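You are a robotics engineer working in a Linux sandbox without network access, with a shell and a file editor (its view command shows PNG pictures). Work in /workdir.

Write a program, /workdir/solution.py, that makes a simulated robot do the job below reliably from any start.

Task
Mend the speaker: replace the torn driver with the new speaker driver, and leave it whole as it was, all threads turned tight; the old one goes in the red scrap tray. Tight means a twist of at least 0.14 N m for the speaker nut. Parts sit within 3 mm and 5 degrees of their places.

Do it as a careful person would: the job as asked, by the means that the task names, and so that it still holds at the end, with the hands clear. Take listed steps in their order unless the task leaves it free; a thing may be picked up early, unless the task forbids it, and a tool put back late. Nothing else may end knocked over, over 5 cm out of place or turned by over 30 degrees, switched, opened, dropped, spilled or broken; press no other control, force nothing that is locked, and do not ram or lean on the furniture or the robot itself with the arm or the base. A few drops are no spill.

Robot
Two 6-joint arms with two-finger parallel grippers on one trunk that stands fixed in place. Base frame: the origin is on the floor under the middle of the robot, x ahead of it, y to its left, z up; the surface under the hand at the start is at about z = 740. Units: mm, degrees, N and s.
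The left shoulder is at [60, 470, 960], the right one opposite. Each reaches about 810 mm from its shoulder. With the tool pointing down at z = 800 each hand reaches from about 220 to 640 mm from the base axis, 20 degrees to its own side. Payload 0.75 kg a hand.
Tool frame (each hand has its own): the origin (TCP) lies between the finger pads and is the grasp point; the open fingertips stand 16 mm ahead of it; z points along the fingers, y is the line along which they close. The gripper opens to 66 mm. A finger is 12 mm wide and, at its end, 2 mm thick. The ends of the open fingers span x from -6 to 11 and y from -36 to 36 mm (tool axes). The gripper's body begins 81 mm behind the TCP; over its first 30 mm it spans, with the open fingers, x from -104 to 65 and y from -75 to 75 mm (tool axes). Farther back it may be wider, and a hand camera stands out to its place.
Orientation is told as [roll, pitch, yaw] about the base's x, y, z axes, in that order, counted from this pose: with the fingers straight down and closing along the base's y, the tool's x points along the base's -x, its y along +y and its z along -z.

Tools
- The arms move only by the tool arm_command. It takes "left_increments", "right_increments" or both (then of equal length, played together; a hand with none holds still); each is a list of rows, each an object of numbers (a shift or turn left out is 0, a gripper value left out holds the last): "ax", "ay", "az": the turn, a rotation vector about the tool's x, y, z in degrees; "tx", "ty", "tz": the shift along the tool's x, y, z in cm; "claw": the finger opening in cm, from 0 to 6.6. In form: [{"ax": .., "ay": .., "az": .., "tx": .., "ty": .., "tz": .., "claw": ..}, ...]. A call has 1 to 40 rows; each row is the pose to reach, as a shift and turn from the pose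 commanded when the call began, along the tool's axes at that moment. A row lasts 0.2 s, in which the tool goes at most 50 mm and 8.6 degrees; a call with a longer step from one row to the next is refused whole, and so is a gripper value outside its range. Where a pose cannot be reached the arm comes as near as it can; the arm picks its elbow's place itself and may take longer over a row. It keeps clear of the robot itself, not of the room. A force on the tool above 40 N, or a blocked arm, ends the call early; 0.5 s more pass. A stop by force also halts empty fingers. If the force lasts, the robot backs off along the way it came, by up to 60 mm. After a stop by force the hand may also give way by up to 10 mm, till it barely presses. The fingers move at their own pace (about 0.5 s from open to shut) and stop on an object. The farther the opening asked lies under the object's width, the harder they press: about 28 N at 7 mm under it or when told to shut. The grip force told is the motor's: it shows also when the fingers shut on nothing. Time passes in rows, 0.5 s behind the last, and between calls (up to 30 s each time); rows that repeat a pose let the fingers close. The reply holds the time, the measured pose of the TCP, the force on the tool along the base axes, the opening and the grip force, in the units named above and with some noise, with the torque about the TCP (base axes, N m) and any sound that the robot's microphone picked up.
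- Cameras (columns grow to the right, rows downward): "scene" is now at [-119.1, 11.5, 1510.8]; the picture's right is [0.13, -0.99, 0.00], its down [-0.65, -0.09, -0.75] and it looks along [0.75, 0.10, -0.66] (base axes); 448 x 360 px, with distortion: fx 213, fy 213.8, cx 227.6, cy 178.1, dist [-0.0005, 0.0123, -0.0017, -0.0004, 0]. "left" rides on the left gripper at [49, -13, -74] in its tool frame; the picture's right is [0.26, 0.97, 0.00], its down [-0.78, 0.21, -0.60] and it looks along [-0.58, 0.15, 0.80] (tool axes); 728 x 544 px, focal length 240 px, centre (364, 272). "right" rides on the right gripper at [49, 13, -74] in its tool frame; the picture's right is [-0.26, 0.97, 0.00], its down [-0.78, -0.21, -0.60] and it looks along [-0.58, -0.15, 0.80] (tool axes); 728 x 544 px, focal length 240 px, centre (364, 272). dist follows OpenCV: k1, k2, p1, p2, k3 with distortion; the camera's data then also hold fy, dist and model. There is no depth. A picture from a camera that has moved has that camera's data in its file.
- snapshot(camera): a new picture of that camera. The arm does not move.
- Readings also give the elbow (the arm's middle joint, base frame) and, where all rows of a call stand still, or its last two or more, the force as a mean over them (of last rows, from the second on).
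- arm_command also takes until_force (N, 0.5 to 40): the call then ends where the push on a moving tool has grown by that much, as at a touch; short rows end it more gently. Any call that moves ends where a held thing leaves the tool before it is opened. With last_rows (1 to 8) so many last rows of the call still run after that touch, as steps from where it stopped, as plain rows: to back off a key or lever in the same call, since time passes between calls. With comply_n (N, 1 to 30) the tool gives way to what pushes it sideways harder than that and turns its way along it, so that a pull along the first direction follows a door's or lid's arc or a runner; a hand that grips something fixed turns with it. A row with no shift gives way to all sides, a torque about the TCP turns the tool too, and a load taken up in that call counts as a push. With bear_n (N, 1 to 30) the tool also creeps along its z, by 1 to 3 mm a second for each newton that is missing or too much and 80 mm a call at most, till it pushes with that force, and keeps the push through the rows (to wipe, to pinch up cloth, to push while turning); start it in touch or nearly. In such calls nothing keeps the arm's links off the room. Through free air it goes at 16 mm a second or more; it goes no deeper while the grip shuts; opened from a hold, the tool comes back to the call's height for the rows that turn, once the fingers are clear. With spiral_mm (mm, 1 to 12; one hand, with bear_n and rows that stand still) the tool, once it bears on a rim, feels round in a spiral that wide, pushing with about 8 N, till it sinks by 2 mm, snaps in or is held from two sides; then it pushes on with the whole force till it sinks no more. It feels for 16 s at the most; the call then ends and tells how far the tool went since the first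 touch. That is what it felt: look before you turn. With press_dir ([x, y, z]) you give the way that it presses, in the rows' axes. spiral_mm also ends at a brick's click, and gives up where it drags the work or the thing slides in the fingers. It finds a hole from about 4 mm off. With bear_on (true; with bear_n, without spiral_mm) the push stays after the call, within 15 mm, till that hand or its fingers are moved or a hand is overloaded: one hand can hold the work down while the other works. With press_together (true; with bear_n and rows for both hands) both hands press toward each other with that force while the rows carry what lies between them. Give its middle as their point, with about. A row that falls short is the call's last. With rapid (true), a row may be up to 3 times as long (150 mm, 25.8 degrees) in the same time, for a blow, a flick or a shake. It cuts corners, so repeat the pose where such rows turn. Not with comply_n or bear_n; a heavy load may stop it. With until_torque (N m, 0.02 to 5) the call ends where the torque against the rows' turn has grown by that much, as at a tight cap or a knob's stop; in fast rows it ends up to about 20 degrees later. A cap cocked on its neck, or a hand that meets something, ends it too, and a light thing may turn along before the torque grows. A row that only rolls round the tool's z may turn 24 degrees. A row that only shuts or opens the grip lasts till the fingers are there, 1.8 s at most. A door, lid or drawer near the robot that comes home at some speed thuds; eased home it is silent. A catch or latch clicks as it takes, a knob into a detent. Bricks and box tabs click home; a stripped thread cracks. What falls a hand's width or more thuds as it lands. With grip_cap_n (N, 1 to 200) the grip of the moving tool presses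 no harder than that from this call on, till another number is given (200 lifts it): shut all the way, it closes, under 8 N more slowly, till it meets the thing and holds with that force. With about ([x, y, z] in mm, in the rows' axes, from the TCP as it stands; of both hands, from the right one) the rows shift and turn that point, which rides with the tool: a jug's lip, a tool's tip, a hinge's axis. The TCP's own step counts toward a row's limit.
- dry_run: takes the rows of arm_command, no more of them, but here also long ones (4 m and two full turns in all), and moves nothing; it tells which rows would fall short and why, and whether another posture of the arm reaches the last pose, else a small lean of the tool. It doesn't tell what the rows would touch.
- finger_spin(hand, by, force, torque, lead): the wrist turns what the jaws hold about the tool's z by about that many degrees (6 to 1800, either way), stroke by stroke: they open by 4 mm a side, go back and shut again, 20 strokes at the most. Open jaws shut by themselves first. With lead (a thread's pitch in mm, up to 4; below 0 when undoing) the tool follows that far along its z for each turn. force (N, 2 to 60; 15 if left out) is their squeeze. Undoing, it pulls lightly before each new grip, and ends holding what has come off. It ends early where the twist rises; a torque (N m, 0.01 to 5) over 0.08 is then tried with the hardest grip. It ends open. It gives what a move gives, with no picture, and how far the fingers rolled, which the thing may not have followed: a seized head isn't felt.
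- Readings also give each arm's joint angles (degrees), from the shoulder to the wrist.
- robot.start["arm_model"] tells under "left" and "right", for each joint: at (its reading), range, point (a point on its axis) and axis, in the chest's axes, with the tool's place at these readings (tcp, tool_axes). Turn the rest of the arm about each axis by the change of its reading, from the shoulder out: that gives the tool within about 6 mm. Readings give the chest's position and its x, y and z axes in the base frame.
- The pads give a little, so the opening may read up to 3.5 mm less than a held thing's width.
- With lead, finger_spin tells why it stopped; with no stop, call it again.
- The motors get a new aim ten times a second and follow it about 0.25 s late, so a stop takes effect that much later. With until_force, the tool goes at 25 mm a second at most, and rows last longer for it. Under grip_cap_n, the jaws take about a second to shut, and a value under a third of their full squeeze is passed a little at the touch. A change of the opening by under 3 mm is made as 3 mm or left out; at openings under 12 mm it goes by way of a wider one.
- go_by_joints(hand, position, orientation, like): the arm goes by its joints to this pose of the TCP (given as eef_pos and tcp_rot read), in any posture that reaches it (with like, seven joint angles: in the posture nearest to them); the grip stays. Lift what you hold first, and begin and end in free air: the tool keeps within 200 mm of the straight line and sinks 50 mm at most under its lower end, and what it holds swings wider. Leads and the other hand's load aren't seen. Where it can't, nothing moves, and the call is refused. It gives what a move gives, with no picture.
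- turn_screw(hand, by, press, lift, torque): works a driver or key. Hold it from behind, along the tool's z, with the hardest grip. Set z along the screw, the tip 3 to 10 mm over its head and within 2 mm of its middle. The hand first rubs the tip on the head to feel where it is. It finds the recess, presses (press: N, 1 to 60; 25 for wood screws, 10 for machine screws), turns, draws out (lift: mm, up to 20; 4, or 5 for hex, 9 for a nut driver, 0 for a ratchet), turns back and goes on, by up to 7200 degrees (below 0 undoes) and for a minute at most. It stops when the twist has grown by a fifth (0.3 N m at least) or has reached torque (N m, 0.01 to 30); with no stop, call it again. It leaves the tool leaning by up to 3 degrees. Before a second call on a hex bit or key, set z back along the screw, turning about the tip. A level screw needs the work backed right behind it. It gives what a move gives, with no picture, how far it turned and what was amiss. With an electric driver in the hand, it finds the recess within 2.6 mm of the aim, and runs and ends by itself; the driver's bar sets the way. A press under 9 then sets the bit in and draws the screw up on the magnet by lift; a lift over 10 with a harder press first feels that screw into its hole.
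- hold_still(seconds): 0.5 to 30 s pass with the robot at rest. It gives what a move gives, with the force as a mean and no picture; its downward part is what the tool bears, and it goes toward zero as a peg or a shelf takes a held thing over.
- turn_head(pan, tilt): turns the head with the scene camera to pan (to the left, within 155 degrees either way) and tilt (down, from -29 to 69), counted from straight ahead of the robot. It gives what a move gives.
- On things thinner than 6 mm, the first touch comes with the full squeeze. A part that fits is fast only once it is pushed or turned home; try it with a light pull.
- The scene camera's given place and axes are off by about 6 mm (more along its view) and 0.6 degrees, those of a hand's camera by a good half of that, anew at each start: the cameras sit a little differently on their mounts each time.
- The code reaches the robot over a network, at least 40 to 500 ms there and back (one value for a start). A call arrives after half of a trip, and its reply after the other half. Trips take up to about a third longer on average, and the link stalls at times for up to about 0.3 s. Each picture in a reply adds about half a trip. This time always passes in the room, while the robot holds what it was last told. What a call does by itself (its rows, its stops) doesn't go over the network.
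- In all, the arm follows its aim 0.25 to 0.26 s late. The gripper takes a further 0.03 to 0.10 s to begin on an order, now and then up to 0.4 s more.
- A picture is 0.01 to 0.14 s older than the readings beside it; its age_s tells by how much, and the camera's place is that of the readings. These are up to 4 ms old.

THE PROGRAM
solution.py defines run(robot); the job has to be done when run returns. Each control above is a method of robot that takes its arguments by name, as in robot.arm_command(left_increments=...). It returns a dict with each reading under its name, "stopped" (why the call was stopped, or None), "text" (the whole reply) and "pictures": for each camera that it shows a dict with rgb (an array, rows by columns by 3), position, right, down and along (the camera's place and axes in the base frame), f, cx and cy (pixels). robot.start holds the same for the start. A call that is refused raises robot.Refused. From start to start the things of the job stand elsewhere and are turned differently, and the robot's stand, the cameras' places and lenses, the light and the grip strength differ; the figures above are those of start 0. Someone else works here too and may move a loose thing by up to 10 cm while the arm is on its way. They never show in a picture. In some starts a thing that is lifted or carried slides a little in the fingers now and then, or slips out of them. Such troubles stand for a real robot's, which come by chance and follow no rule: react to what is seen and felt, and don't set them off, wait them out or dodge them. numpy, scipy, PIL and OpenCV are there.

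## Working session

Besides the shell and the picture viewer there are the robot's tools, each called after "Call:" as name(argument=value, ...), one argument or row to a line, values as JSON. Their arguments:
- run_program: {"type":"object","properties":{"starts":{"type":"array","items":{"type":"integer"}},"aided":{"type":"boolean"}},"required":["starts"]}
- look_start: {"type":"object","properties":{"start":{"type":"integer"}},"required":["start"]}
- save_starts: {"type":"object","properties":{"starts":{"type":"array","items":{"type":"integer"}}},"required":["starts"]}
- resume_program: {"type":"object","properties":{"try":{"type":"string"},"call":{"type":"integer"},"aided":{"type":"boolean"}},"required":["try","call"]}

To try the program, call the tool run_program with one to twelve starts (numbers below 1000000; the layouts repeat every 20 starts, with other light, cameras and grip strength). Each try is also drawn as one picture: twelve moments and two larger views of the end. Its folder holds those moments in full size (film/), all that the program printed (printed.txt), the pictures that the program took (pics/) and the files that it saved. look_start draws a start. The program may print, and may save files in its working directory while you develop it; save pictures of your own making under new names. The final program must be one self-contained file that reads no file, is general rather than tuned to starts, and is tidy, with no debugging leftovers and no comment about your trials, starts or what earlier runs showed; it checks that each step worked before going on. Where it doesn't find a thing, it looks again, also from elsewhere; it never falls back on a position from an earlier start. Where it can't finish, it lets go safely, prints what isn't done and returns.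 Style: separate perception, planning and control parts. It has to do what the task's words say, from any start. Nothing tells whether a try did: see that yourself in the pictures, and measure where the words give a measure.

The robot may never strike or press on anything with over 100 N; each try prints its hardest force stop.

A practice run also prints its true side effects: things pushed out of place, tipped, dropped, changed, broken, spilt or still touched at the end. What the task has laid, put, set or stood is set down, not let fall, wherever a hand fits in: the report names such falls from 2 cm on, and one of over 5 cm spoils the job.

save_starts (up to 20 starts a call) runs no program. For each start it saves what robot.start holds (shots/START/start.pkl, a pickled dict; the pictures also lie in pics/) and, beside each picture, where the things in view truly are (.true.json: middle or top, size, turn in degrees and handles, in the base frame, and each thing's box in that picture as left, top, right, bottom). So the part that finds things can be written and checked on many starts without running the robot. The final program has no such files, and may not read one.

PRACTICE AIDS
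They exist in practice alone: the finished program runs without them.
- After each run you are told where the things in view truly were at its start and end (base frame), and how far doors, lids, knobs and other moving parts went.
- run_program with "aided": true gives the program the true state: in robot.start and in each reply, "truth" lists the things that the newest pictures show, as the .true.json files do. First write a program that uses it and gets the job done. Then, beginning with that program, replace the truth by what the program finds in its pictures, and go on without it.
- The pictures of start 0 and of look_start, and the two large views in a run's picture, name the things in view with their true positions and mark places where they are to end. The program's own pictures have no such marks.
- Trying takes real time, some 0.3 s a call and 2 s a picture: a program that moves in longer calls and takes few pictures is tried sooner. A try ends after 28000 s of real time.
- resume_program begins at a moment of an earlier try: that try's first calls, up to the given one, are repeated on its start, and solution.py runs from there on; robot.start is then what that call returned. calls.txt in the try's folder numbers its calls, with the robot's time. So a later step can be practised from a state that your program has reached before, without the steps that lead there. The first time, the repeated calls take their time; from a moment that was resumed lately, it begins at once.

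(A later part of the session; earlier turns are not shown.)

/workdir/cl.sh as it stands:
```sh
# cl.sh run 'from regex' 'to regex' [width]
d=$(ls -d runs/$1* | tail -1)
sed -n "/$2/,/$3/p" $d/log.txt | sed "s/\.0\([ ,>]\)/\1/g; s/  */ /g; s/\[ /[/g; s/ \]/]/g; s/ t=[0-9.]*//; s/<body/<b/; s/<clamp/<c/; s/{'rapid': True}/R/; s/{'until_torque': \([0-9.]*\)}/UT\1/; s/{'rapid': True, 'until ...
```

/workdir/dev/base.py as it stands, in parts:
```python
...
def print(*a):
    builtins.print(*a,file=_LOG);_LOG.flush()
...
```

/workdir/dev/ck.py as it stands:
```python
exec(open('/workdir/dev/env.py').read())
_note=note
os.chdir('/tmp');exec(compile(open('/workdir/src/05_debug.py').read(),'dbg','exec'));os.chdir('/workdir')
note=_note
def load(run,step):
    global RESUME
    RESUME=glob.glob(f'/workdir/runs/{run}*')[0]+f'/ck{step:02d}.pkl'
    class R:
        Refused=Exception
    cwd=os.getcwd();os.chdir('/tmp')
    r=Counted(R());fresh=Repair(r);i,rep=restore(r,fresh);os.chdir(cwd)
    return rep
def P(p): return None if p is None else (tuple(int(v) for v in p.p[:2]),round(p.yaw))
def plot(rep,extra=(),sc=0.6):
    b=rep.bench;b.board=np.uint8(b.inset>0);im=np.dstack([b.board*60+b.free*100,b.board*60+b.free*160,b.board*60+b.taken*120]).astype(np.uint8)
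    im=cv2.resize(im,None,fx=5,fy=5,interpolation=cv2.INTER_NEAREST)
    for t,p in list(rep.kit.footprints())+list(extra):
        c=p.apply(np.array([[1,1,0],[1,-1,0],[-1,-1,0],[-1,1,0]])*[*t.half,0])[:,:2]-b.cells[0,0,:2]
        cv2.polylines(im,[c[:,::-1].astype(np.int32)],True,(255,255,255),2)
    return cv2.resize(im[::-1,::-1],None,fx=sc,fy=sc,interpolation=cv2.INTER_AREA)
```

```bash
cd /workdir && ls -d runs/0[23][0-9]_* | wc -l; grep -h "TROUBLE.*slipped" runs/0[23][0-9]_*/log.txt | sort | uniq -c; grep -l "grille slipped" runs/0*/log.txt; for f in $(grep -l "grille slipped" runs/0*/log.txt); do grep -B1 "grille slipped" $f | grep -o "<[gb][^>]*>" | tr '\n' ' '; echo $f; done;  for f in $(grep -l "plate slipped" runs/0*/log.txt); do grep -B1 "plate slipped" $f | grep -o "<[cb][^>]*>" | tr '\n' ' '; echo $f; done
```

```text
87
      8 TROUBLE the clamp plate slipped out of the fingers 
      2 TROUBLE the grille slipped out of the fingers 
      3 TROUBLE the new driver slipped out of the fingers 
     13 TROUBLE the nut slipped out of the fingers 
      5 TROUBLE the torn driver slipped out of the fingers 
runs/034_start69/log.txt
runs/036_start107/log.txt
<body 366.0 87.0 789.0 y-89.0 t0> <grille 513.0 108.0 771.0 y-90.0 t180> runs/034_start69/log.txt
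<body 334.0 99.0 789.0 y-85.0 t0> <grille 521.0 104.0 771.0 y-89.0 t0> runs/036_start107/log.txt
<body 371.0 94.0 789.0 y-87.0 t0> <clamp 371.0 93.0 815.0 y-87.0 t0> runs/031_start27/log.txt
<body 345.0 92.0 789.0 y-85.0 t0> <clamp 398.0 96.0 754.0 y-86.0 t180> runs/032_start48/log.txt
<body 347.0 92.0 789.0 y-86.0 t0> <clamp 464.0 100.0 792.0 y-87.0 t27> runs/033_start78/log.txt
<body 342.0 93.0 789.0 y-87.0 t0> <clamp 343.0 93.0 815.0 y-87.0 t0> runs/034_start66/log.txt
<body 347.0 98.0 789.0 y-91.0 t0> <clamp 346.0 98.0 815.0 y-91.0 t0> runs/038_start120/log.txt
<body 348.0 90.0 789.0 y-89.0 t0> <clamp 412.0 322.0 782.0 y-100.0 t19> runs/038_start121/log.txt
<body 350.0 92.0 789.0 y-89.0 t0> <clamp 371.0 290.0 754.0 y-89.0 t0> runs/039_start142/log.txt
<body 330.0 87.0 789.0 y-84.0 t0> <clamp 414.0 95.0 754.0 y-89.0 t180> runs/039_start148/log.txt
```

```bash
cd /workdir && sh cl.sh 038_start121 'plate slipped' 'STEP 7' 200 | cut -c1-220; sh cl.sh 038_start121 'STEP 10' 'STEP 11' 200 | sed 's/lag=.*w=/w=/' | head -40; echo; sh cl.sh 033_start78 'plate slipped' 'STEP 7' 200 | sed 's/lag=.*w=/w=/'| head -30; sh cl.sh 033_start78 'STEP 10' 'STEP 11' 200 | sed 's/lag=.*w=/w=/'| head -30
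```

```text
TROUBLE the clamp plate slipped out of the fingers 
 l #204 n=20 p=[409.6 359.4 913.8] q6=1 lag=[0.3 -0.7 -0.5 -0. 0.1 -0.3] F=[0.8 -0.6 -1.5] T=[0.05 0.03 0.05] w=65.9 g=0 <b 348 90 789 y-89 t0> <c 412 322 782 y-100 t19>
 SCAN []
SEE 28 l clamp plate n=160 share=0.52 shape 0 step [4.8 -44.1 7.3 -0.3 -0.5 -6.7] surprise 12
 LIES 0
==== STEP 7 finding the torn driver call 205 real 796 cpu 35
==== STEP 10 fitting the clamp plate call 258 real 953 cpu 45
 l #259 n=13 p=[410. 289.6 834.1] q6=111 w=65.9 g=0.1 <b 348 91 789 y-89 t0> <c 426 372 757 y-94 t2>
 SCAN [(0, [423, 374, 748.0], 86, 0.97), (0, [419, 320, 748.0], 86, 0.62)]
SEE 46 l clamp plate n=203 share=1.00 shape 0 step [10.3 57.3 -2.2 0.2 0.2 1.9] surprise 1049
 LIES 0
TROUBLE the clamp plate has been moved 
 l #261 n=2 p=[409.9 289. 834.1] q6=110 w=65.9 g=0.1 <b 348 91 789 y-89 t0> <c 428 381 754 y-94 t0>
 l #262 n=3 p=[407.5 289.3 864.1] q6=110 w=65.9 g=0.1 <b 348 91 789 y-89 t0> <c 428 381 754 y-94 t0>
 l #263 n=6 p=[421.7 344.9 833.1] q6=104 w=65.9 g=0.1 <b 348 91 789 y-89 t0> <c 428 381 754 y-94 t0>
SEE 47 l clamp plate n=208 share=1.00 shape 0 step [1.9 7.7 -1.3 0.1 -0. 0.1] surprise 36
 LIES 0
 l #265 n=3 p=[428.8 381.2 783.6] q6=99 w=62.2 g=0.1 <b 348 91 789 y-89 t0> <c 428 381 754 y-94 t0>
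SEE 48 l clamp plate n=196 share=0.97 shape 0 step [-0.1 0.1 -0.7 0.1 -0. -0.] surprise 1
 LIES 0
 l #267 n=19 p=[426.9 381.7 783.5] q6=99 w=62.2 g=0 <b 348 91 789 y-89 t0> <c 428 381 754 y-94 t0>
 l #268 n=19 p=[425.3 382.1 784.] q6=99 w=62.2 g=0 <b 348 91 789 y-89 t0> <c 428 381 754 y-94 t0>
 l #269 n=23 p=[425.9 381.6 766.6] q6=100 w=62.2 g=0.1 <b 348 91 789 y-89 t0> <c 428 381 754 y-94 t0>
 l #270 n=2 p=[425.8 381.6 766.7] q6=99 w=45.1 g=32.5 <b 348 91 789 y-89 t0> <c 427 381 755 y-94 t1>
SEE 49 l clamp plate n=182 share=0.99 held [0.7 0. -0. -0.2 -0.1 0.1]
 l #272 n=23 p=[426.1 382.4 780.5] q6=99 w=45.1 g=33 <b 348 91 789 y-89 t0> <c 428 382 769 y-94 t0>
 l #273 n=18 p=[443.4 98.1 848.3] q6=135 w=45.1 g=33.4 <b 348 91 789 y-89 t0> <c 445 97 836 y-90 t0>
SEE 50 l clamp plate n=182 share=0.76 held [0.1 0. -0. 0. 0.1 -0.]
SEE 51 l speaker n=126 share=0.80 shape 0 step [-0.9 -1.2 0.8 -0.9 0.8 0.1] surprise 7
 l #275 n=2 p=[417.9 94.8 852.3] q6=137 w=45.1 g=32.4 <b 348 91 789 y-89 t0> <c 419 93 841 y-89 t0>
 l #276 n=19 p=[419. 96.3 852.] q6=137 w=45.1 g=32.8 <b 348 91 789 y-89 t0> <c 420 95 841 y-89 t0>
SEE 52 l clamp plate n=182 share=0.76 held [-0. -0. -0. -0.1 0. 0.]
SEE 53 l speaker n=100 share=0.80 shape 0 step [-0.3 -0.4 1.1 -0.5 0.6 -0.1] surprise 5
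 l #278 n=7 p=[347. 93.9 854.1] q6=144 w=45.1 g=32.7 <b 348 91 789 y-89 t0> <c 348 92 843 y-89 t1>
 l #279 n=19 p=[347.3 93.2 850.1] q6=144 w=45.1 g=33 <b 348 91 789 y-89 t0> <c 348 91 839 y-89 t1>
 l #280 n=19 p=[345.6 96.6 844.6] q6=144 w=45.1 g=33.2 <b 348 91 789 y-89 t0> <c 346 95 833 y-89 t1>
STAGE 18 [0. 0.] [-1.4 2.5 17. 0.6 0.6 0.2] [-1.4 2.2 1.2] true [4. 1.9 17.5] yaw -89 tilt 1 body [348, 91, 789.0] -89 0
 l #281 n=19 p=[346.5 98.1 844.6] q6=143 w=45.1 g=33 <b 348 91 789 y-89 t0> <c 347 96 833 y-89 t1>
STAGE 18 [2. 0.] [-0.5 4. 17. 0.5 0.4 0.1] [1.2 -2.2 1.7] true [5. 0.9 17.5] yaw -89 tilt 1 body [348, 91, 789.0] -89 0
 l #282 n=21 p=[345.3 93.9 839.9] q6=144 w=45.1 g=32.9 <b 347 91 790 y-89 t1> <c 346 92 829 y-89 t1>
STAGE 18 [-2. 0.] [-1.7 -0.2 12.3 0.9 0.6 -0.1] [0.1 -0.1 -2.9] true [1. 1. 13.5] yaw -89 tilt 1 body [347, 91, 790.0] -89 1
 l #283 n=20 p=[346.4 94. 830.4] q6=144 w=45.1 g=32.6 <b 348 91 789 y-89 t0> <c 347 92 820 y-89 t1>
STAGE 6 [0. 0.] [-0.6 -0.1 2.8 0.4 0.2 -0.1] [4.7 -6.4 0.7] true [1. 1. 4.5] yaw -89 tilt 1 body [348, 91, 789.0] -89 0
 l #284 n=10 p=[346.7 94.1 826.8] q6=144 w=45.1 g=32.7 <b 348 91 789 y-89 t0> <c 348 92 816 y-89 t1>
 l #285 n=2 p=[345.7 95.8 826.6] q6=143 w=62.2 g=0.1 <b 348 91 789 y-89 t0> <c 348 92 815 y-89 t0>
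 l #286 n=3 p=[344.1 97.7 847.1] q6=144 w=62.2 g=0 <b 348 91 789 y-89 t0> <c 348 92 815 y-89 t0>

TROUBLE the clamp plate slipped out of the fingers 
 l #275 n=2 p=[444.7 100.8 849.2] q6=137 w=38.1 g=0 <b 347 92 789 y-86 t0> <c 464 100 792 y-87 t27>
 l #276 n=3 p=[442.8 102.6 874.3] q6=137 w=38.1 g=0 <b 347 92 789 y-86 t0> <c 464 100 792 y-87 t27>
 l #277 n=26 p=[421.5 120.2 917.4] q6=-1 w=65.9 g=0 <b 347 92 789 y-86 t0> <c 464 100 792 y-87 t27>
SEE 51 l clamp plate n=153 share=0.41 step [47.5 0. -1.9 0.3 -0.1 -21.4] surprise 5
 l #279 n=2 p=[419.3 122.9 953.8] q6=-1 w=65.9 g=0 <b 347 92 789 y-86 t0> <c 464 100 792 y-87 t27>
SEE 52 l clamp plate n=149 share=0.46 step [42.6 4.8 0.5 0.1 -0.1 -17.8] surprise 3
 l #281 n=1 p=[418.1 122.7 954.9] q6=-1 w=65.9 g=0 <b 347 92 789 y-86 t0> <c 464 100 792 y-87 t27>
SEE 53 l clamp plate n=148 share=0.39 step [41. -1.2 0.4 0.2 -0.2 -17.8] surprise 3
 l #283 n=16 p=[339.6 469.6 1002.3] q6=-2 w=65.9 g=0.1 <b 347 92 789 y-86 t0> <c 464 100 792 y-87 t27>
SPOT clamp plate [(array([497., 102.]), 71, 145, 0.72), (array([621., 354.]), 20, 196, 0.53), (array([478., 43.]), 71, 172, 0.47), (array([537., 162.]), 54, 169, 0.37), (array([690., 379.]), 19, 196, 
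 l #286 n=16 p=[439.2 153.1 907.5] q6=-0 w=65.9 g=0.1 <b 347 92 789 y-86 t0> <c 464 100 792 y-87 t27>
SEE 54 l clamp plate n=143 share=0.49 step [1.3 -9.6 -7.6 0.6 0.6 -1.1] surprise 8
 l #288 n=15 p=[340. 468. 1000.5] q6=-2 w=65.9 g=0 <b 347 92 789 y-86 t0> <c 464 100 792 y-87 t27>
SPOT clamp plate [(array([495., 96.]), 72, 147, 0.78), (array([621., 351.]), 21, 196, 0.51), (array([478., 41.]), 71, 179, 0.47), (array([693., 378.]), 20, 196, 0.39), (array([530., 144.]), 46, 168, 0
 l #291 n=16 p=[437.4 148.2 911.4] q6=-1 w=65.9 g=0 <b 347 92 789 y-86 t0> <c 464 100 792 y-87 t27>
SEE 55 l clamp plate n=147 share=0.45 step [1.1 -1.5 -5.2 0.4 0.3 -1.8] surprise 3
 l #293 n=16 p=[338.4 470.3 1002.3] q6=-2 w=65.9 g=0 <b 347 92 789 y-86 t0> <c 464 100 792 y-87 t27>
SPOT clamp plate [(array([495., 101.]), 70, 136, 0.74), (array([619., 353.]), 19, 197, 0.52), (array([529., 149.]), 38, 146, 0.36), (array([476., 45.]), 70, 164, 0.43), (array([515., 76.]), 11, 193, 0
 l #296 n=16 p=[441.6 150.8 912.3] q6=-1 w=65.9 g=0.1 <b 347 92 789 y-86 t0> <c 464 100 792 y-87 t27>
SEE 56 l clamp plate n=137 share=0.47 step [2.3 -8.9 -8.6 0.6 0.4 1.4] surprise 10
 l #298 n=16 p=[338.6 469.5 1001.] q6=-2 w=65.9 g=0.1 <b 347 92 789 y-86 t0> <c 464 100 792 y-87 t27>
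SPOT clamp plate [(array([493., 98.]), 70, 129, 0.75), (array([617., 349.]), 19, 196, 0.54), (array([474., 41.]), 70, 172, 0.46), (array([528., 147.]), 40, 147, 0.29), (array([690., 376.]), 19, 196, 0
 l #301 n=16 p=[437.9 149.2 909.6] q6=-1 w=65.9 g=0.1 <b 347 92 789 y-86 t0> <c 464 100 792 y-87 t27>
SEE 57 l clamp plate n=141 share=0.51 step [4.2 -3.8 -5.7 0.5 0.4 0.6] surprise 4
 l #303 n=14 p=[303.8 417.7 957.5] q6=-2 w=65.9 g=0.1 <b 347 92 789 y-86 t0> <c 464 100 792 y-87 t27>
SEE 58 l clamp plate n=214 share=0.08 step [-66.4 -22.5 0.9 0. 0.1 -2.] surprise 6
 l #305 n=12 p=[298.9 155.1 951.5] q6=-1 w=65.9 g=0.1 <b 347 92 789 y-86 t0> <c 464 100 792 y-87 t27>
SEE 59 l clamp plate n=70 share=0.19 step [53.7 8.6 -0.1 0.1 0. 54.1] surprise 11
 l #307 n=14 p=[437.5 418.7 951.3] q6=-1 w=65.9 g=0 <b 347 92 789 y-86 t0> <c 464 100 792 y-87 t27>
==== STEP 10 fitting the clamp plate call 264 real 838 cpu 36
 l #265 n=13 p=[391.9 285.7 835.3] q6=117 w=65.9 g=0 <b 347 92 789 y-86 t0> <c 388 318 754 y-90 t0>
SEE 48 l clamp plate n=183 share=1.00 step [-2.4 -0.4 -2.1 0.2 0.2 -0.1] surprise 3
 l #267 n=3 p=[391.7 314.6 784.1] q6=113 w=61.8 g=0.2 <b 347 92 789 y-86 t0> <c 388 318 754 y-90 t0>
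SEE 49 l clamp plate n=206 share=0.96 step [0.1 0.4 -1.2 0.2 0.1 -0.1] surprise 2
 l #269 n=19 p=[389.6 317.5 784.1] q6=113 w=61.8 g=0.1 <b 347 92 789 y-86 t0> <c 388 318 754 y-90 t0>
 l #270 n=23 p=[389.5 318.4 767.7] q6=114 w=61.8 g=0.1 <b 347 92 789 y-86 t0> <c 388 318 754 y-90 t0>
 l #271 n=2 p=[389.9 317.9 767.8] q6=114 w=45.1 g=33.1 <b 347 92 789 y-86 t0> <c 388 318 755 y-90 t0>
SEE 50 l clamp plate n=184 share=0.98 held [-0.6 0. 0.3 0.1 -0.2 -0.2]
 l #273 n=23 p=[388.7 317.3 780.3] q6=114 w=45.1 g=32.7 <b 347 92 789 y-86 t0> <c 386 317 767 y-90 t0>
 l #274 n=15 p=[445.1 100.5 849.1] q6=137 w=0 g=25.8 stopped in row 15 (left hand): the held thing left the tool <b 347 92 789 y-86 t0> <c 
TROUBLE the clamp plate slipped out of the fingers 
 l #275 n=2 p=[444.7 100.8 849.2] q6=137 w=38.1 g=0 <b 347 92 789 y-86 t0> <c 464 100 792 y-87 t27>
 l #276 n=3 p=[442.8 102.6 874.3] q6=137 w=38.1 g=0 <b 347 92 789 y-86 t0> <c 464 100 792 y-87 t27>
 l #277 n=26 p=[421.5 120.2 917.4] q6=-1 w=65.9 g=0 <b 347 92 789 y-86 t0> <c 464 100 792 y-87 t27>
SEE 51 l clamp plate n=153 share=0.41 step [47.5 0. -1.9 0.3 -0.1 -21.4] surprise 5
 l #279 n=2 p=[419.3 122.9 953.8] q6=-1 w=65.9 g=0 <b 347 92 789 y-86 t0> <c 464 100 792 y-87 t27>
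SEE 52 l clamp plate n=149 share=0.46 step [42.6 4.8 0.5 0.1 -0.1 -17.8] surprise 3
 l #281 n=1 p=[418.1 122.7 954.9] q6=-1 w=65.9 g=0 <b 347 92 789 y-86 t0> <c 464 100 792 y-87 t27>
SEE 53 l clamp plate n=148 share=0.39 step [41. -1.2 0.4 0.2 -0.2 -17.8] surprise 3
 l #283 n=16 p=[339.6 469.6 1002.3] q6=-2 w=65.9 g=0.1 <b 347 92 789 y-86 t0> <c 464 100 792 y-87 t27>
SPOT clamp plate [(array([497., 102.]), 71, 145, 0.72), (array([621., 354.]), 20, 196, 0.53), (array([478., 43.]), 71, 172, 0.47), (array([537., 162.]), 54, 169, 0.37), (array([690., 379.]), 19, 196, 
 l #286 n=16 p=[439.2 153.1 907.5] q6=-0 w=65.9 g=0.1 <b 347 92 789 y-86 t0> <c 464 100 792 y-87 t27>
SEE 54 l clamp plate n=143 share=0.49 step [1.3 -9.6 -7.6 0.6 0.6 -1.1] surprise 8
 l #288 n=15 p=[340. 468. 1000.5] q6=-2 w=65.9 g=0 <b 347 92 789 y-86 t0> <c 464 100 792 y-87 t27>
SPOT clamp plate [(array([495., 96.]), 72, 147, 0.78), (array([621., 351.]), 21, 196, 0.51), (array([478., 41.]), 71, 179, 0.47), (array([693., 378.]), 20, 196, 0.39), (array([530., 144.]), 46, 168, 0
 l #291 n=16 p=[437.4 148.2 911.4] q6=-1 w=65.9 g=0 <b 347 92 789 y-86 t0> <c 464 100 792 y-87 t27>
SEE 55 l clamp plate n=147 share=0.45 step [1.1 -1.5 -5.2 0.4 0.3 -1.8] surprise 3
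 l #293 n=16 p=[338.4 470.3 1002.3] q6=-2 w=65.9 g=0 <b 347 92 789 y-86 t0> <c 464 100 792 y-87 t27>
SPOT clamp plate [(array([495., 101.]), 70, 136, 0.74), (array([619., 353.]), 19, 197, 0.52), (array([529., 149.]), 38, 146, 0.36), (array([476., 45.]), 70, 164, 0.43), (array([515., 76.]), 11, 193, 0
```

```bash
cd /workdir && cat dev/plancheck2.py; ls dev; cat dev/hcurve.py; ls dev/h*.py | head -30
```

```text
exec(open('/workdir/dev/ck.py').read())
runs=sys.argv[1:] or '034_start60 034_start81 034_start82 034_start63 034_start84 034_start85 034_start66 034_start87 033_start48 034_start69 034_start70 033_start71 034_start92 034_start93 033_start74 033_start75 033_start76 031_start37 033_start78 031_start39'.split()
ims=[]
for run in runs:
    rep=load(run,1);kit=rep.kit;bench=rep.bench;L,Rr=H=rep.hands;work=bench.work_place();out=[f"{run} w{P(work)[0]}"];t0=time.time()
    def lean(c): return round(np.degrees(np.arccos(abs(c.grip.R[2,2]))))
    def C(h,th,tg,into=False):
        c=kit.where(th) and plan_carry(kit,h,th,tg,into);return f"{h.side[0]}{lean(c)}" if c else 'FAIL'
    blocked=work_footprints(kit,work)
    def hand_on(th,near,fp=()):
        try: h,pl=plan_handing(bench,H,th,L,near,fp)
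        except TypeError: out.append('FAIL '+th.name);return
        out.append(f"{th.name[:3]} {P(th.pose)[0] if th.pose else ''}>{P(pl)[0]}{'' if pl.yaw else 'X'} {'' if h.held else C(h,th,pl)}");th.pose=pl
    if touches(kit.spare,blocked) or not can_take(kit,L,kit.spare,kit.spare.pose): hand_on(kit.spare,kit.spare.pose.p[:2],blocked)
    out.append('spk '+(C(L,kit.speaker,work) if plan_carry(kit,L,kit.speaker,work) else C(Rr,kit.speaker,work)));kit.speaker.pose=work
    def aside(part,off,lean=0):
        kit.set_seated(part,False);L.held=part;L.hold=grip_pose(part,0,lean).inverse();hand_on(part,work.apply([*off,0])[:2]);L.held=None
    aside(kit.grille,(0,-110),-22)
    if not can_take(kit,L,kit.spare,kit.spare.pose): hand_on(kit.spare,kit.spare.pose.p[:2])
    aside(kit.nuts[0],(-70,88));aside(kit.nuts[1],(70,88));aside(kit.plate,(200,-60))
    im=plot(rep,sc=0.35);cv2.putText(im,run,(3,14),0,.45,(0,255,255),1);ims.append(im)
    for x in(-27.,27.): kit.set_well(x);out.append(C(Rr,kit.torn,kit.tray.pose.raised(4)))
    kit.set_seated(kit.torn,False)
    for part in(kit.spare,kit.plate,*kit.nuts,kit.grille):
        if part.pose and C(L,part,work@part.seat,True)=='FAIL': hand_on(part,RELAY_PLACE)
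        out.append(C(L,part,work@part.seat,True));kit.set_seated(part,True)
    print('|'.join(out).replace(', ',','),round(time.time()-t0,1))
grid(ims,4,'/workdir/pics/a.png')
base.py
cal.py
cal13.pkl
cal19.pkl
cal2.py
cal4.pkl
calb13.pkl
calb19.pkl
calb4.pkl
ck.py
col.py
dims.py
drift.py
e1.py
e2.py
e3.py
e4.py
e5.py
e6.py
e7.py
e8.py
ef.py
env.py
fing.pkl
fing.py
h93.py
hack.py
hcurve.py
lib.py
lifts.py
mont.py
n1.py
n2.py
off.py
p31.py
p32.py
p33.py
p34.py
p35.py
p36.py
p37.py
phase.py
plancheck.py
plancheck2.py
reach.py
sees.py
show.py
slips.py
state12.pkl
sub.py
swingcheck.py
tip.py
wr.py
WATCH[1:]=['speaker nut','driver clamp']
n1,n2=kit.nuts;h=repair.left
def rel(nut):
    T=robot.last.get('truth') or []
    b=[t for t in T if t['name']=='speaker body'];N=[t for t in T if t['name']=='speaker nut' and np.hypot(*(np.array(t['centre'][:2])-h.pose.p[:2]))<25]
    return round(wrap(N[0]['yaw']-b[0]['yaw'],360)) if b and N else None
def curve(tag,nut,n,by):
    out=[f"{rel(nut)}"]
    for _ in range(n):
        repair.screw(nut,by,3.0,6);out.append(f"{rel(nut)}:{round(100*h.twist)}")
    note("CURVE",tag,' '.join(out))
try:
    repair.pinch_nut(n1);repair.regrip(n1,0)
    curve('a undo n1',n1,20,4);curve('b tighten n1',n1,32,-4)
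    repair.leave_nut(n1);repair.check(h,kit.speaker)
    repair.pinch_nut(n2);repair.regrip(n2,-135)
    curve('c undo n2',n2,12,4);repair.screw(n2,200);repair.regrip(n2,-135);repair.screw(n2,270);note("CURVE n2 at",rel(n2))
    repair.leave_nut(n2);repair.check(h,kit.speaker)
    repair.pinch_nut(n1);repair.regrip(n1,100)
    curve('d further n1',n1,25,-4);repair.regrip(n1,0);curve('e undo n1',n1,22,4);curve('f tighten n1',n1,34,-4)
    repair.leave_nut(n1);repair.check(h,kit.speaker)
    repair.pinch_nut(n2);repair.regrip(n2,135);repair.screw(n2,-270);repair.regrip(n2,135)
    curve('g tighten n2',n2,40,-6);repair.regrip(n2,135);curve('h tighten n2',n2,25,-5)
    repair.leave_nut(n2)
except Exception: note(traceback.format_exc())
dev/h93.py
dev/hack.py
dev/hcurve.py
```

```bash
cd /workdir && cat dev/ck.py; cat dev/hack.py | head -40; python3 dev/plancheck2.py 2>&1 | cut -c1-260; cp pics/a.png pics/layoutA.png; sed 's/aside(kit.grille,(0,-110),-22)/aside(kit.grille,(215,-75),-22)/; s/aside(kit.plate,(200,-60))/aside(kit.plate,(0,-105))/' dev/plancheck2.py > dev/plancheck3.py; python3 dev/plancheck3.py 2>&1 | cut -c1-260
```

```text
exec(open('/workdir/dev/env.py').read())
_note=note
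os.chdir('/tmp');exec(compile(open('/workdir/src/05_debug.py').read(),'dbg','exec'));os.chdir('/workdir')
note=_note
def load(run,step):
    global RESUME
    RESUME=glob.glob(f'/workdir/runs/{run}*')[0]+f'/ck{step:02d}.pkl'
    class R:
        Refused=Exception
    cwd=os.getcwd();os.chdir('/tmp')
    r=Counted(R());fresh=Repair(r);i,rep=restore(r,fresh);os.chdir(cwd)
    return rep
def P(p): return None if p is None else (tuple(int(v) for v in p.p[:2]),round(p.yaw))
def plot(rep,extra=(),sc=0.6):
    b=rep.bench;b.board=np.uint8(b.inset>0);im=np.dstack([b.board*60+b.free*100,b.board*60+b.free*160,b.board*60+b.taken*120]).astype(np.uint8)
    im=cv2.resize(im,None,fx=5,fy=5,interpolation=cv2.INTER_NEAREST)
    for t,p in list(rep.kit.footprints())+list(extra):
        c=p.apply(np.array([[1,1,0],[1,-1,0],[-1,-1,0],[-1,1,0]])*[*t.half,0])[:,:2]-b.cells[0,0,:2]
        cv2.polylines(im,[c[:,::-1].astype(np.int32)],True,(255,255,255),2)
    return cv2.resize(im[::-1,::-1],None,fx=sc,fy=sc,interpolation=cv2.INTER_AREA)
from scipy.optimize import least_squares
from scipy.ndimage import map_coordinates
def camT(p):
    R=np.array([p['right'],p['down'],p['along']]).T;U,_,V=np.linalg.svd(R);return U@V,np.array(p['position'],float)
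def proj(P,R,t,p):
    c=(P-t)@R;return c[:,:2]/c[:,2:3]*p['f']+[p['cx'],p['cy']],c[:,2]
def rrect(a,b,r,z,step=4):
    P=[];N=[]
    for sx,sy,a0 in((1,1,0),(-1,1,90),(-1,-1,180),(1,-1,270)):
        for an in np.radians(a0+np.array([15,45,75])):
            n=np.array([np.cos(an),np.sin(an),0]);P.append(np.array([sx*(a-r),sy*(b-r),z])+r*n);N.append(n)
    for s in(1,-1):
        for x in np.arange(-(a-r)+1,a-r,step):P.append([x,s*b,z]);N.append([0,s,0])
        for y in np.arange(-(b-r)+1,b-r,step/2):P.append([s*a,y,z]);N.append([s,0,0])
    P=np.array(P,float);N=np.array(N,float)
    return P,np.cross([0,0,1],N),N
def speaker_edges(eye,r=6):
    P=[];T=[]
    for z,alls in((838,1),(796,0),(750,0)):
        p,t,n=rrect(90,28,r,z);vis=((eye-p)*n).sum(1)/np.linalg.norm(eye-p,axis=1)
        k=(vis<-0.02)|(vis>.1) if alls else vis>.12
        P.append(p[k]);T.append(t[k])
    return np.vstack(P),np.vstack(T)
def sample0(img,uv):
    return cv2.remap(img,uv[...,0].astype(np.float32),uv[...,1].astype(np.float32),cv2.INTER_LINEAR,borderMode=cv2.BORDER_REPLICATE)
def search(img,uv,n,rng):
    s=np.arange(-rng-1,rng+1.01,.5)
    tt=np.c_[-n[:,1],n[:,0]]
    pr=sum(sample0(img,uv[:,None]+s[None,:,None]*n[:,None]+k*tt[:,None]) for k in(-1,0,1))/3
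    g=np.linalg.norm(pr[:,4:]-pr[:,:-4],axis=2);s=s[2:-2]
    i=np.clip(g.argmax(1),1,len(s)-2);k=np.arange(len(i))
    a,b,c=g[k,i-1],g[k,i],g[k,i+1]
    return s[i]+.5*np.clip(.5*(a-c)/np.minimum(a-2*b+c,-1e-9),-1,1),b
def fit_closed(p,c,yaw,draw=None,r=6):
    img=np.sqrt(cv2.GaussianBlur(p['rgb'].astype(np.float32),(0,0),.8)/255)
    R,t=camT(p);Ro=Rotation.from_euler('z',yaw,degrees=True).as_matrix();o=np.r_[c[:2],0]
    R=Ro.T@R;t=Ro.T@(t-o);piv=np.array([0,0,820.])
    g=p['rgb'].astype(float).max(2);dark=cv2.dilate((cv2.GaussianBlur(g,(0,0),1.5)<45).astype(np.uint8),np.ones((7,7)))
    def pose(x):
        d=Rotation.from_rotvec(x[3:],degrees=True).as_matrix();return d@R,d@(t-piv)+piv+x[:3]
034_start60 w(355,95)|new (448,-10)>(450,50) r25|spk l0|gri >(530,140) |nut >(290,-40) |nut >(310,250) |cla >(410,300) |r15|r33|l0|l0|l0|l0|l0 0.9
034_start81 w(355,95)|spk l0|gri >(460,250)X |nut >(280,20)X |nut >(290,230) |cla >(410,390) |r15|r33|l0|l0|l0|l0|l0 0.6
034_start82 w(355,95)|new (564,125)>(540,150) l15|spk l0|gri >(460,220) |nut >(450,50) |nut >(320,250) |cla >(380,340) |r15|r33|l0|l0|l0|l0|l0 1.0
034_start63 w(355,95)|new (313,161)>(260,160) l0|spk l0|gri >(470,90) |nut >(260,20) |nut >(270,220) |cla >(410,300) |r15|r33|l0|l0|l0|l0|l0 0.7
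034_start84 w(355,95)|new (389,-66)>(260,-70) r0|spk l0|gri >(470,90) |nut >(260,20) |nut >(260,160) |cla >(410,300) |r15|r33|l0|l0|l0|l0|l0 0.8
034_start85 w(355,95)|new (331,99)>(260,100) l0|spk l0|gri >(470,90) |nut >(260,20) |nut >(260,170) |cla >(410,300) |r15|r33|l0|l0|l0|l0|l0 0.8
034_start66 w(355,95)|new (398,142)>(450,140) l0|spk l0|gri >(440,280) |nut >(260,20) |nut >(260,160) |cla >(340,300) |r15|r33|l0|l0|l0|l0|l0 0.9
034_start87 w(355,95)|spk r20|gri >(520,120) |nut >(300,-40) |nut >(300,250) |cla >(410,310) |r15|r33|l0|l0|l0|l0|l0 0.6
033_start48 w(355,95)|spk l0|gri >(470,170) |nut >(260,20) |nut >(260,160) |cla >(390,300) |r15|r33|l0|l0|l0|l0|l0 0.7
034_start69 w(355,95)|spk l0|gri >(410,270)X |nut >(260,20) |nut >(260,160) |cla >(410,370)X |r15|r33|l0|l0|l0|l0|l0 0.7
034_start70 w(355,95)|new (393,-57)>(260,-60) r0|spk l0|gri >(460,220) |nut >(260,20) |nut >(260,160) |cla >(320,280)X |r15|r33|l0|l0|l0|l0|l0 0.9
033_start71 w(365,95)|spk l0|gri >(480,90) |nut >(330,-40) |nut >(350,250) |cla >(420,300) |r15|r33|l0|l0|l0|l0|l0 0.7
034_start92 w(355,95)|spk l0|gri >(470,90) |nut >(260,20) |nut >(260,160) |cla >(460,290) |r15|r33|l0|l0|l0|l0|l0 0.7
034_start93 w(355,95)|FAIL new driver|spk l0|gri >(470,90) |new (504,-107)>(310,-50) r0|nut >(280,20)X |nut >(270,160)X |cla >(410,290)X |r15|r33|l0|l0|l0|l0|l0 3.9
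033_start74 w(355,95)|spk l0|gri >(460,250) |nut >(260,20) |nut >(260,160) |cla >(360,300) |r15|r33|l0|l0|l0|l0|l0 0.6
033_start75 w(355,95)|new (488,25)>(460,60) l15|spk l0|gri >(540,150) |nut >(330,-40) |nut >(320,250) |cla >(410,300) |r15|r33|l0|l0|l0|l0|l0 0.9
033_start76 w(355,95)|spk l0|gri >(470,90) |nut >(280,20)X |nut >(280,160)X |cla >(470,290) |r15|r33|l0|l0|l0|l0|l0 0.6
031_start37 w(355,95)|FAIL new driver|spk l0|gri >(470,90) |new (601,18)>(550,170) l42|nut >(310,-40) |nut >(290,230) |cla >(410,300) |r15|r33|l0|l0|l0|l0|l0 1.2
033_start78 w(355,95)|new (470,-57)>(450,50) r25|spk l0|gri >(470,190) |nut >(260,20) |nut >(260,160) |cla >(390,310) |r15|r33|l0|l0|l0|l0|l0 0.9
031_start39 w(355,95)|new (534,-110)>(260,-70) r15|spk l0|gri >(470,90) |nut >(260,20) |nut >(270,160)X |cla >(410,300) |r15|r33|l0|l0|l0|l0|l0 2.6
034_start60 w(355,95)|new (448,-10)>(450,50) r25|spk l0|gri >(430,310) |nut >(290,-40) |nut >(310,250) |cla >(520,120) |r15|r33|l0|l0|l0|l0|l0 0.8
034_start81 w(355,95)|spk l0|gri >(430,310) |nut >(280,20)X |nut >(290,230) |cla >(330,350) |r15|r33|l0|l0|l0|l0|l0 0.6
034_start82 w(355,95)|new (564,125)>(540,150) l15|spk l0|gri >(430,310) |nut >(450,50) |nut >(320,250) |cla >(530,280) |r15|r33|l0|l0|l0|l0|l0 0.9
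034_start63 w(355,95)|new (313,161)>(260,160) l0|spk l0|gri >(430,310) |nut >(260,20) |nut >(270,220) |cla >(470,90) |r15|r33|l0|l0|l0|l0|l0 0.8
034_start84 w(355,95)|new (389,-66)>(260,-70) r0|spk l0|gri >(430,310) |nut >(260,20) |nut >(260,160) |cla >(470,90) |r15|r33|l0|l0|l0|l0|l0 0.9
034_start85 w(355,95)|new (331,99)>(260,100) l0|spk l0|gri >(430,310) |nut >(260,20) |nut >(260,170) |cla >(470,90) |r15|r33|l0|l0|l0|l0|l0 0.9
034_start66 w(355,95)|new (398,142)>(450,140) l0|spk l0|gri >(430,310) |nut >(260,20) |nut >(260,160) |cla >(330,300) |r15|r33|l0|l0|l0|l0|l0 0.7
034_start87 w(355,95)|spk r20|gri >(430,320) |nut >(300,-40) |nut >(300,250) |cla >(510,110) |r15|r33|l0|l0|l0|l0|l0 0.7
033_start48 w(355,95)|spk l0|gri >(430,310) |nut >(260,20) |nut >(260,160) |cla >(330,300) |r15|r33|l0|l0|l0|l0|l0 0.6
034_start69 w(355,95)|spk l0|gri >(430,340) |nut >(260,20) |nut >(260,160) |cla >(330,300) |r15|r33|l0|l0|l0|l0|l0 0.7
034_start70 w(355,95)|new (393,-57)>(260,-60) r0|spk l0|gri >(430,280)X |nut >(260,20) |nut >(260,110) |cla >(270,230) |r15|r33|l0|l0|l0|l0|l0 3.3
033_start71 w(365,95)|spk l0|gri >(440,310) |nut >(330,-40) |nut >(350,250) |cla >(480,90) |r15|r33|l0|l0|l0|l0|l0 0.6
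034_start92 w(355,95)|spk l0|gri >(390,270)X |nut >(260,20) |nut >(260,160) |cla >(470,80) |r15|r33|l0|l0|l0|l0|l0 0.6
034_start93 w(355,95)|FAIL new driver|spk l0|gri >(440,280) |new (504,-107)>(450,50) r50|nut >(280,20)X |nut >(270,160)X |cla >(520,120) |r15|r33|l0|l0|l0|l0|l0 3.9
033_start74 w(355,95)|spk l0|gri >(430,310) |nut >(260,20) |nut >(260,160) |cla >(330,300) |r15|r33|l0|l0|l0|l0|l0 0.6
033_start75 w(355,95)|new (488,25)>(460,60) l15|spk l0|gri >(430,310) |nut >(330,-40) |nut >(320,250) |cla >(530,140) |r15|r33|l0|l0|l0|l0|l0 1.0
033_start76 w(355,95)|spk l0|gri >(480,310) |nut >(280,20)X |nut >(280,160)X |cla >(470,90) |r15|r33|l0|l0|l0|l0|l0 0.6
031_start37 w(355,95)|FAIL new driver|spk l0|gri >(430,310) |new (601,18)>(510,110) l42|nut >(310,-40) |nut >(290,230) |cla >(530,240) |r15|r33|l0|l0|l0|l0|l0 1.2
033_start78 w(355,95)|new (470,-57)>(450,50) r25|spk l0|gri >(430,310) |nut >(260,20) |nut >(260,160) |cla >(330,300) |r15|r33|l0|l0|l0|l0|l0 1.0
031_start39 w(355,95)|new (534,-110)>(260,-70) r15|spk l0|gri >(440,290) |nut >(260,20) |nut >(270,160)X |cla >(470,90) |r15|r33|l0|l0|l0|l0|l0 2.6
```

```bash
cd /workdir && python3 -c "
import cv2,numpy as np
a=cv2.imread('pics/layoutA.png');b=cv2.imread('pics/a.png');print(a.shape)
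cv2.imwrite('pics/b.png',np.vstack([a,np.zeros((20,a.shape[1],3),np.uint8),b]))"
```

```text
(840, 1304, 3)
```

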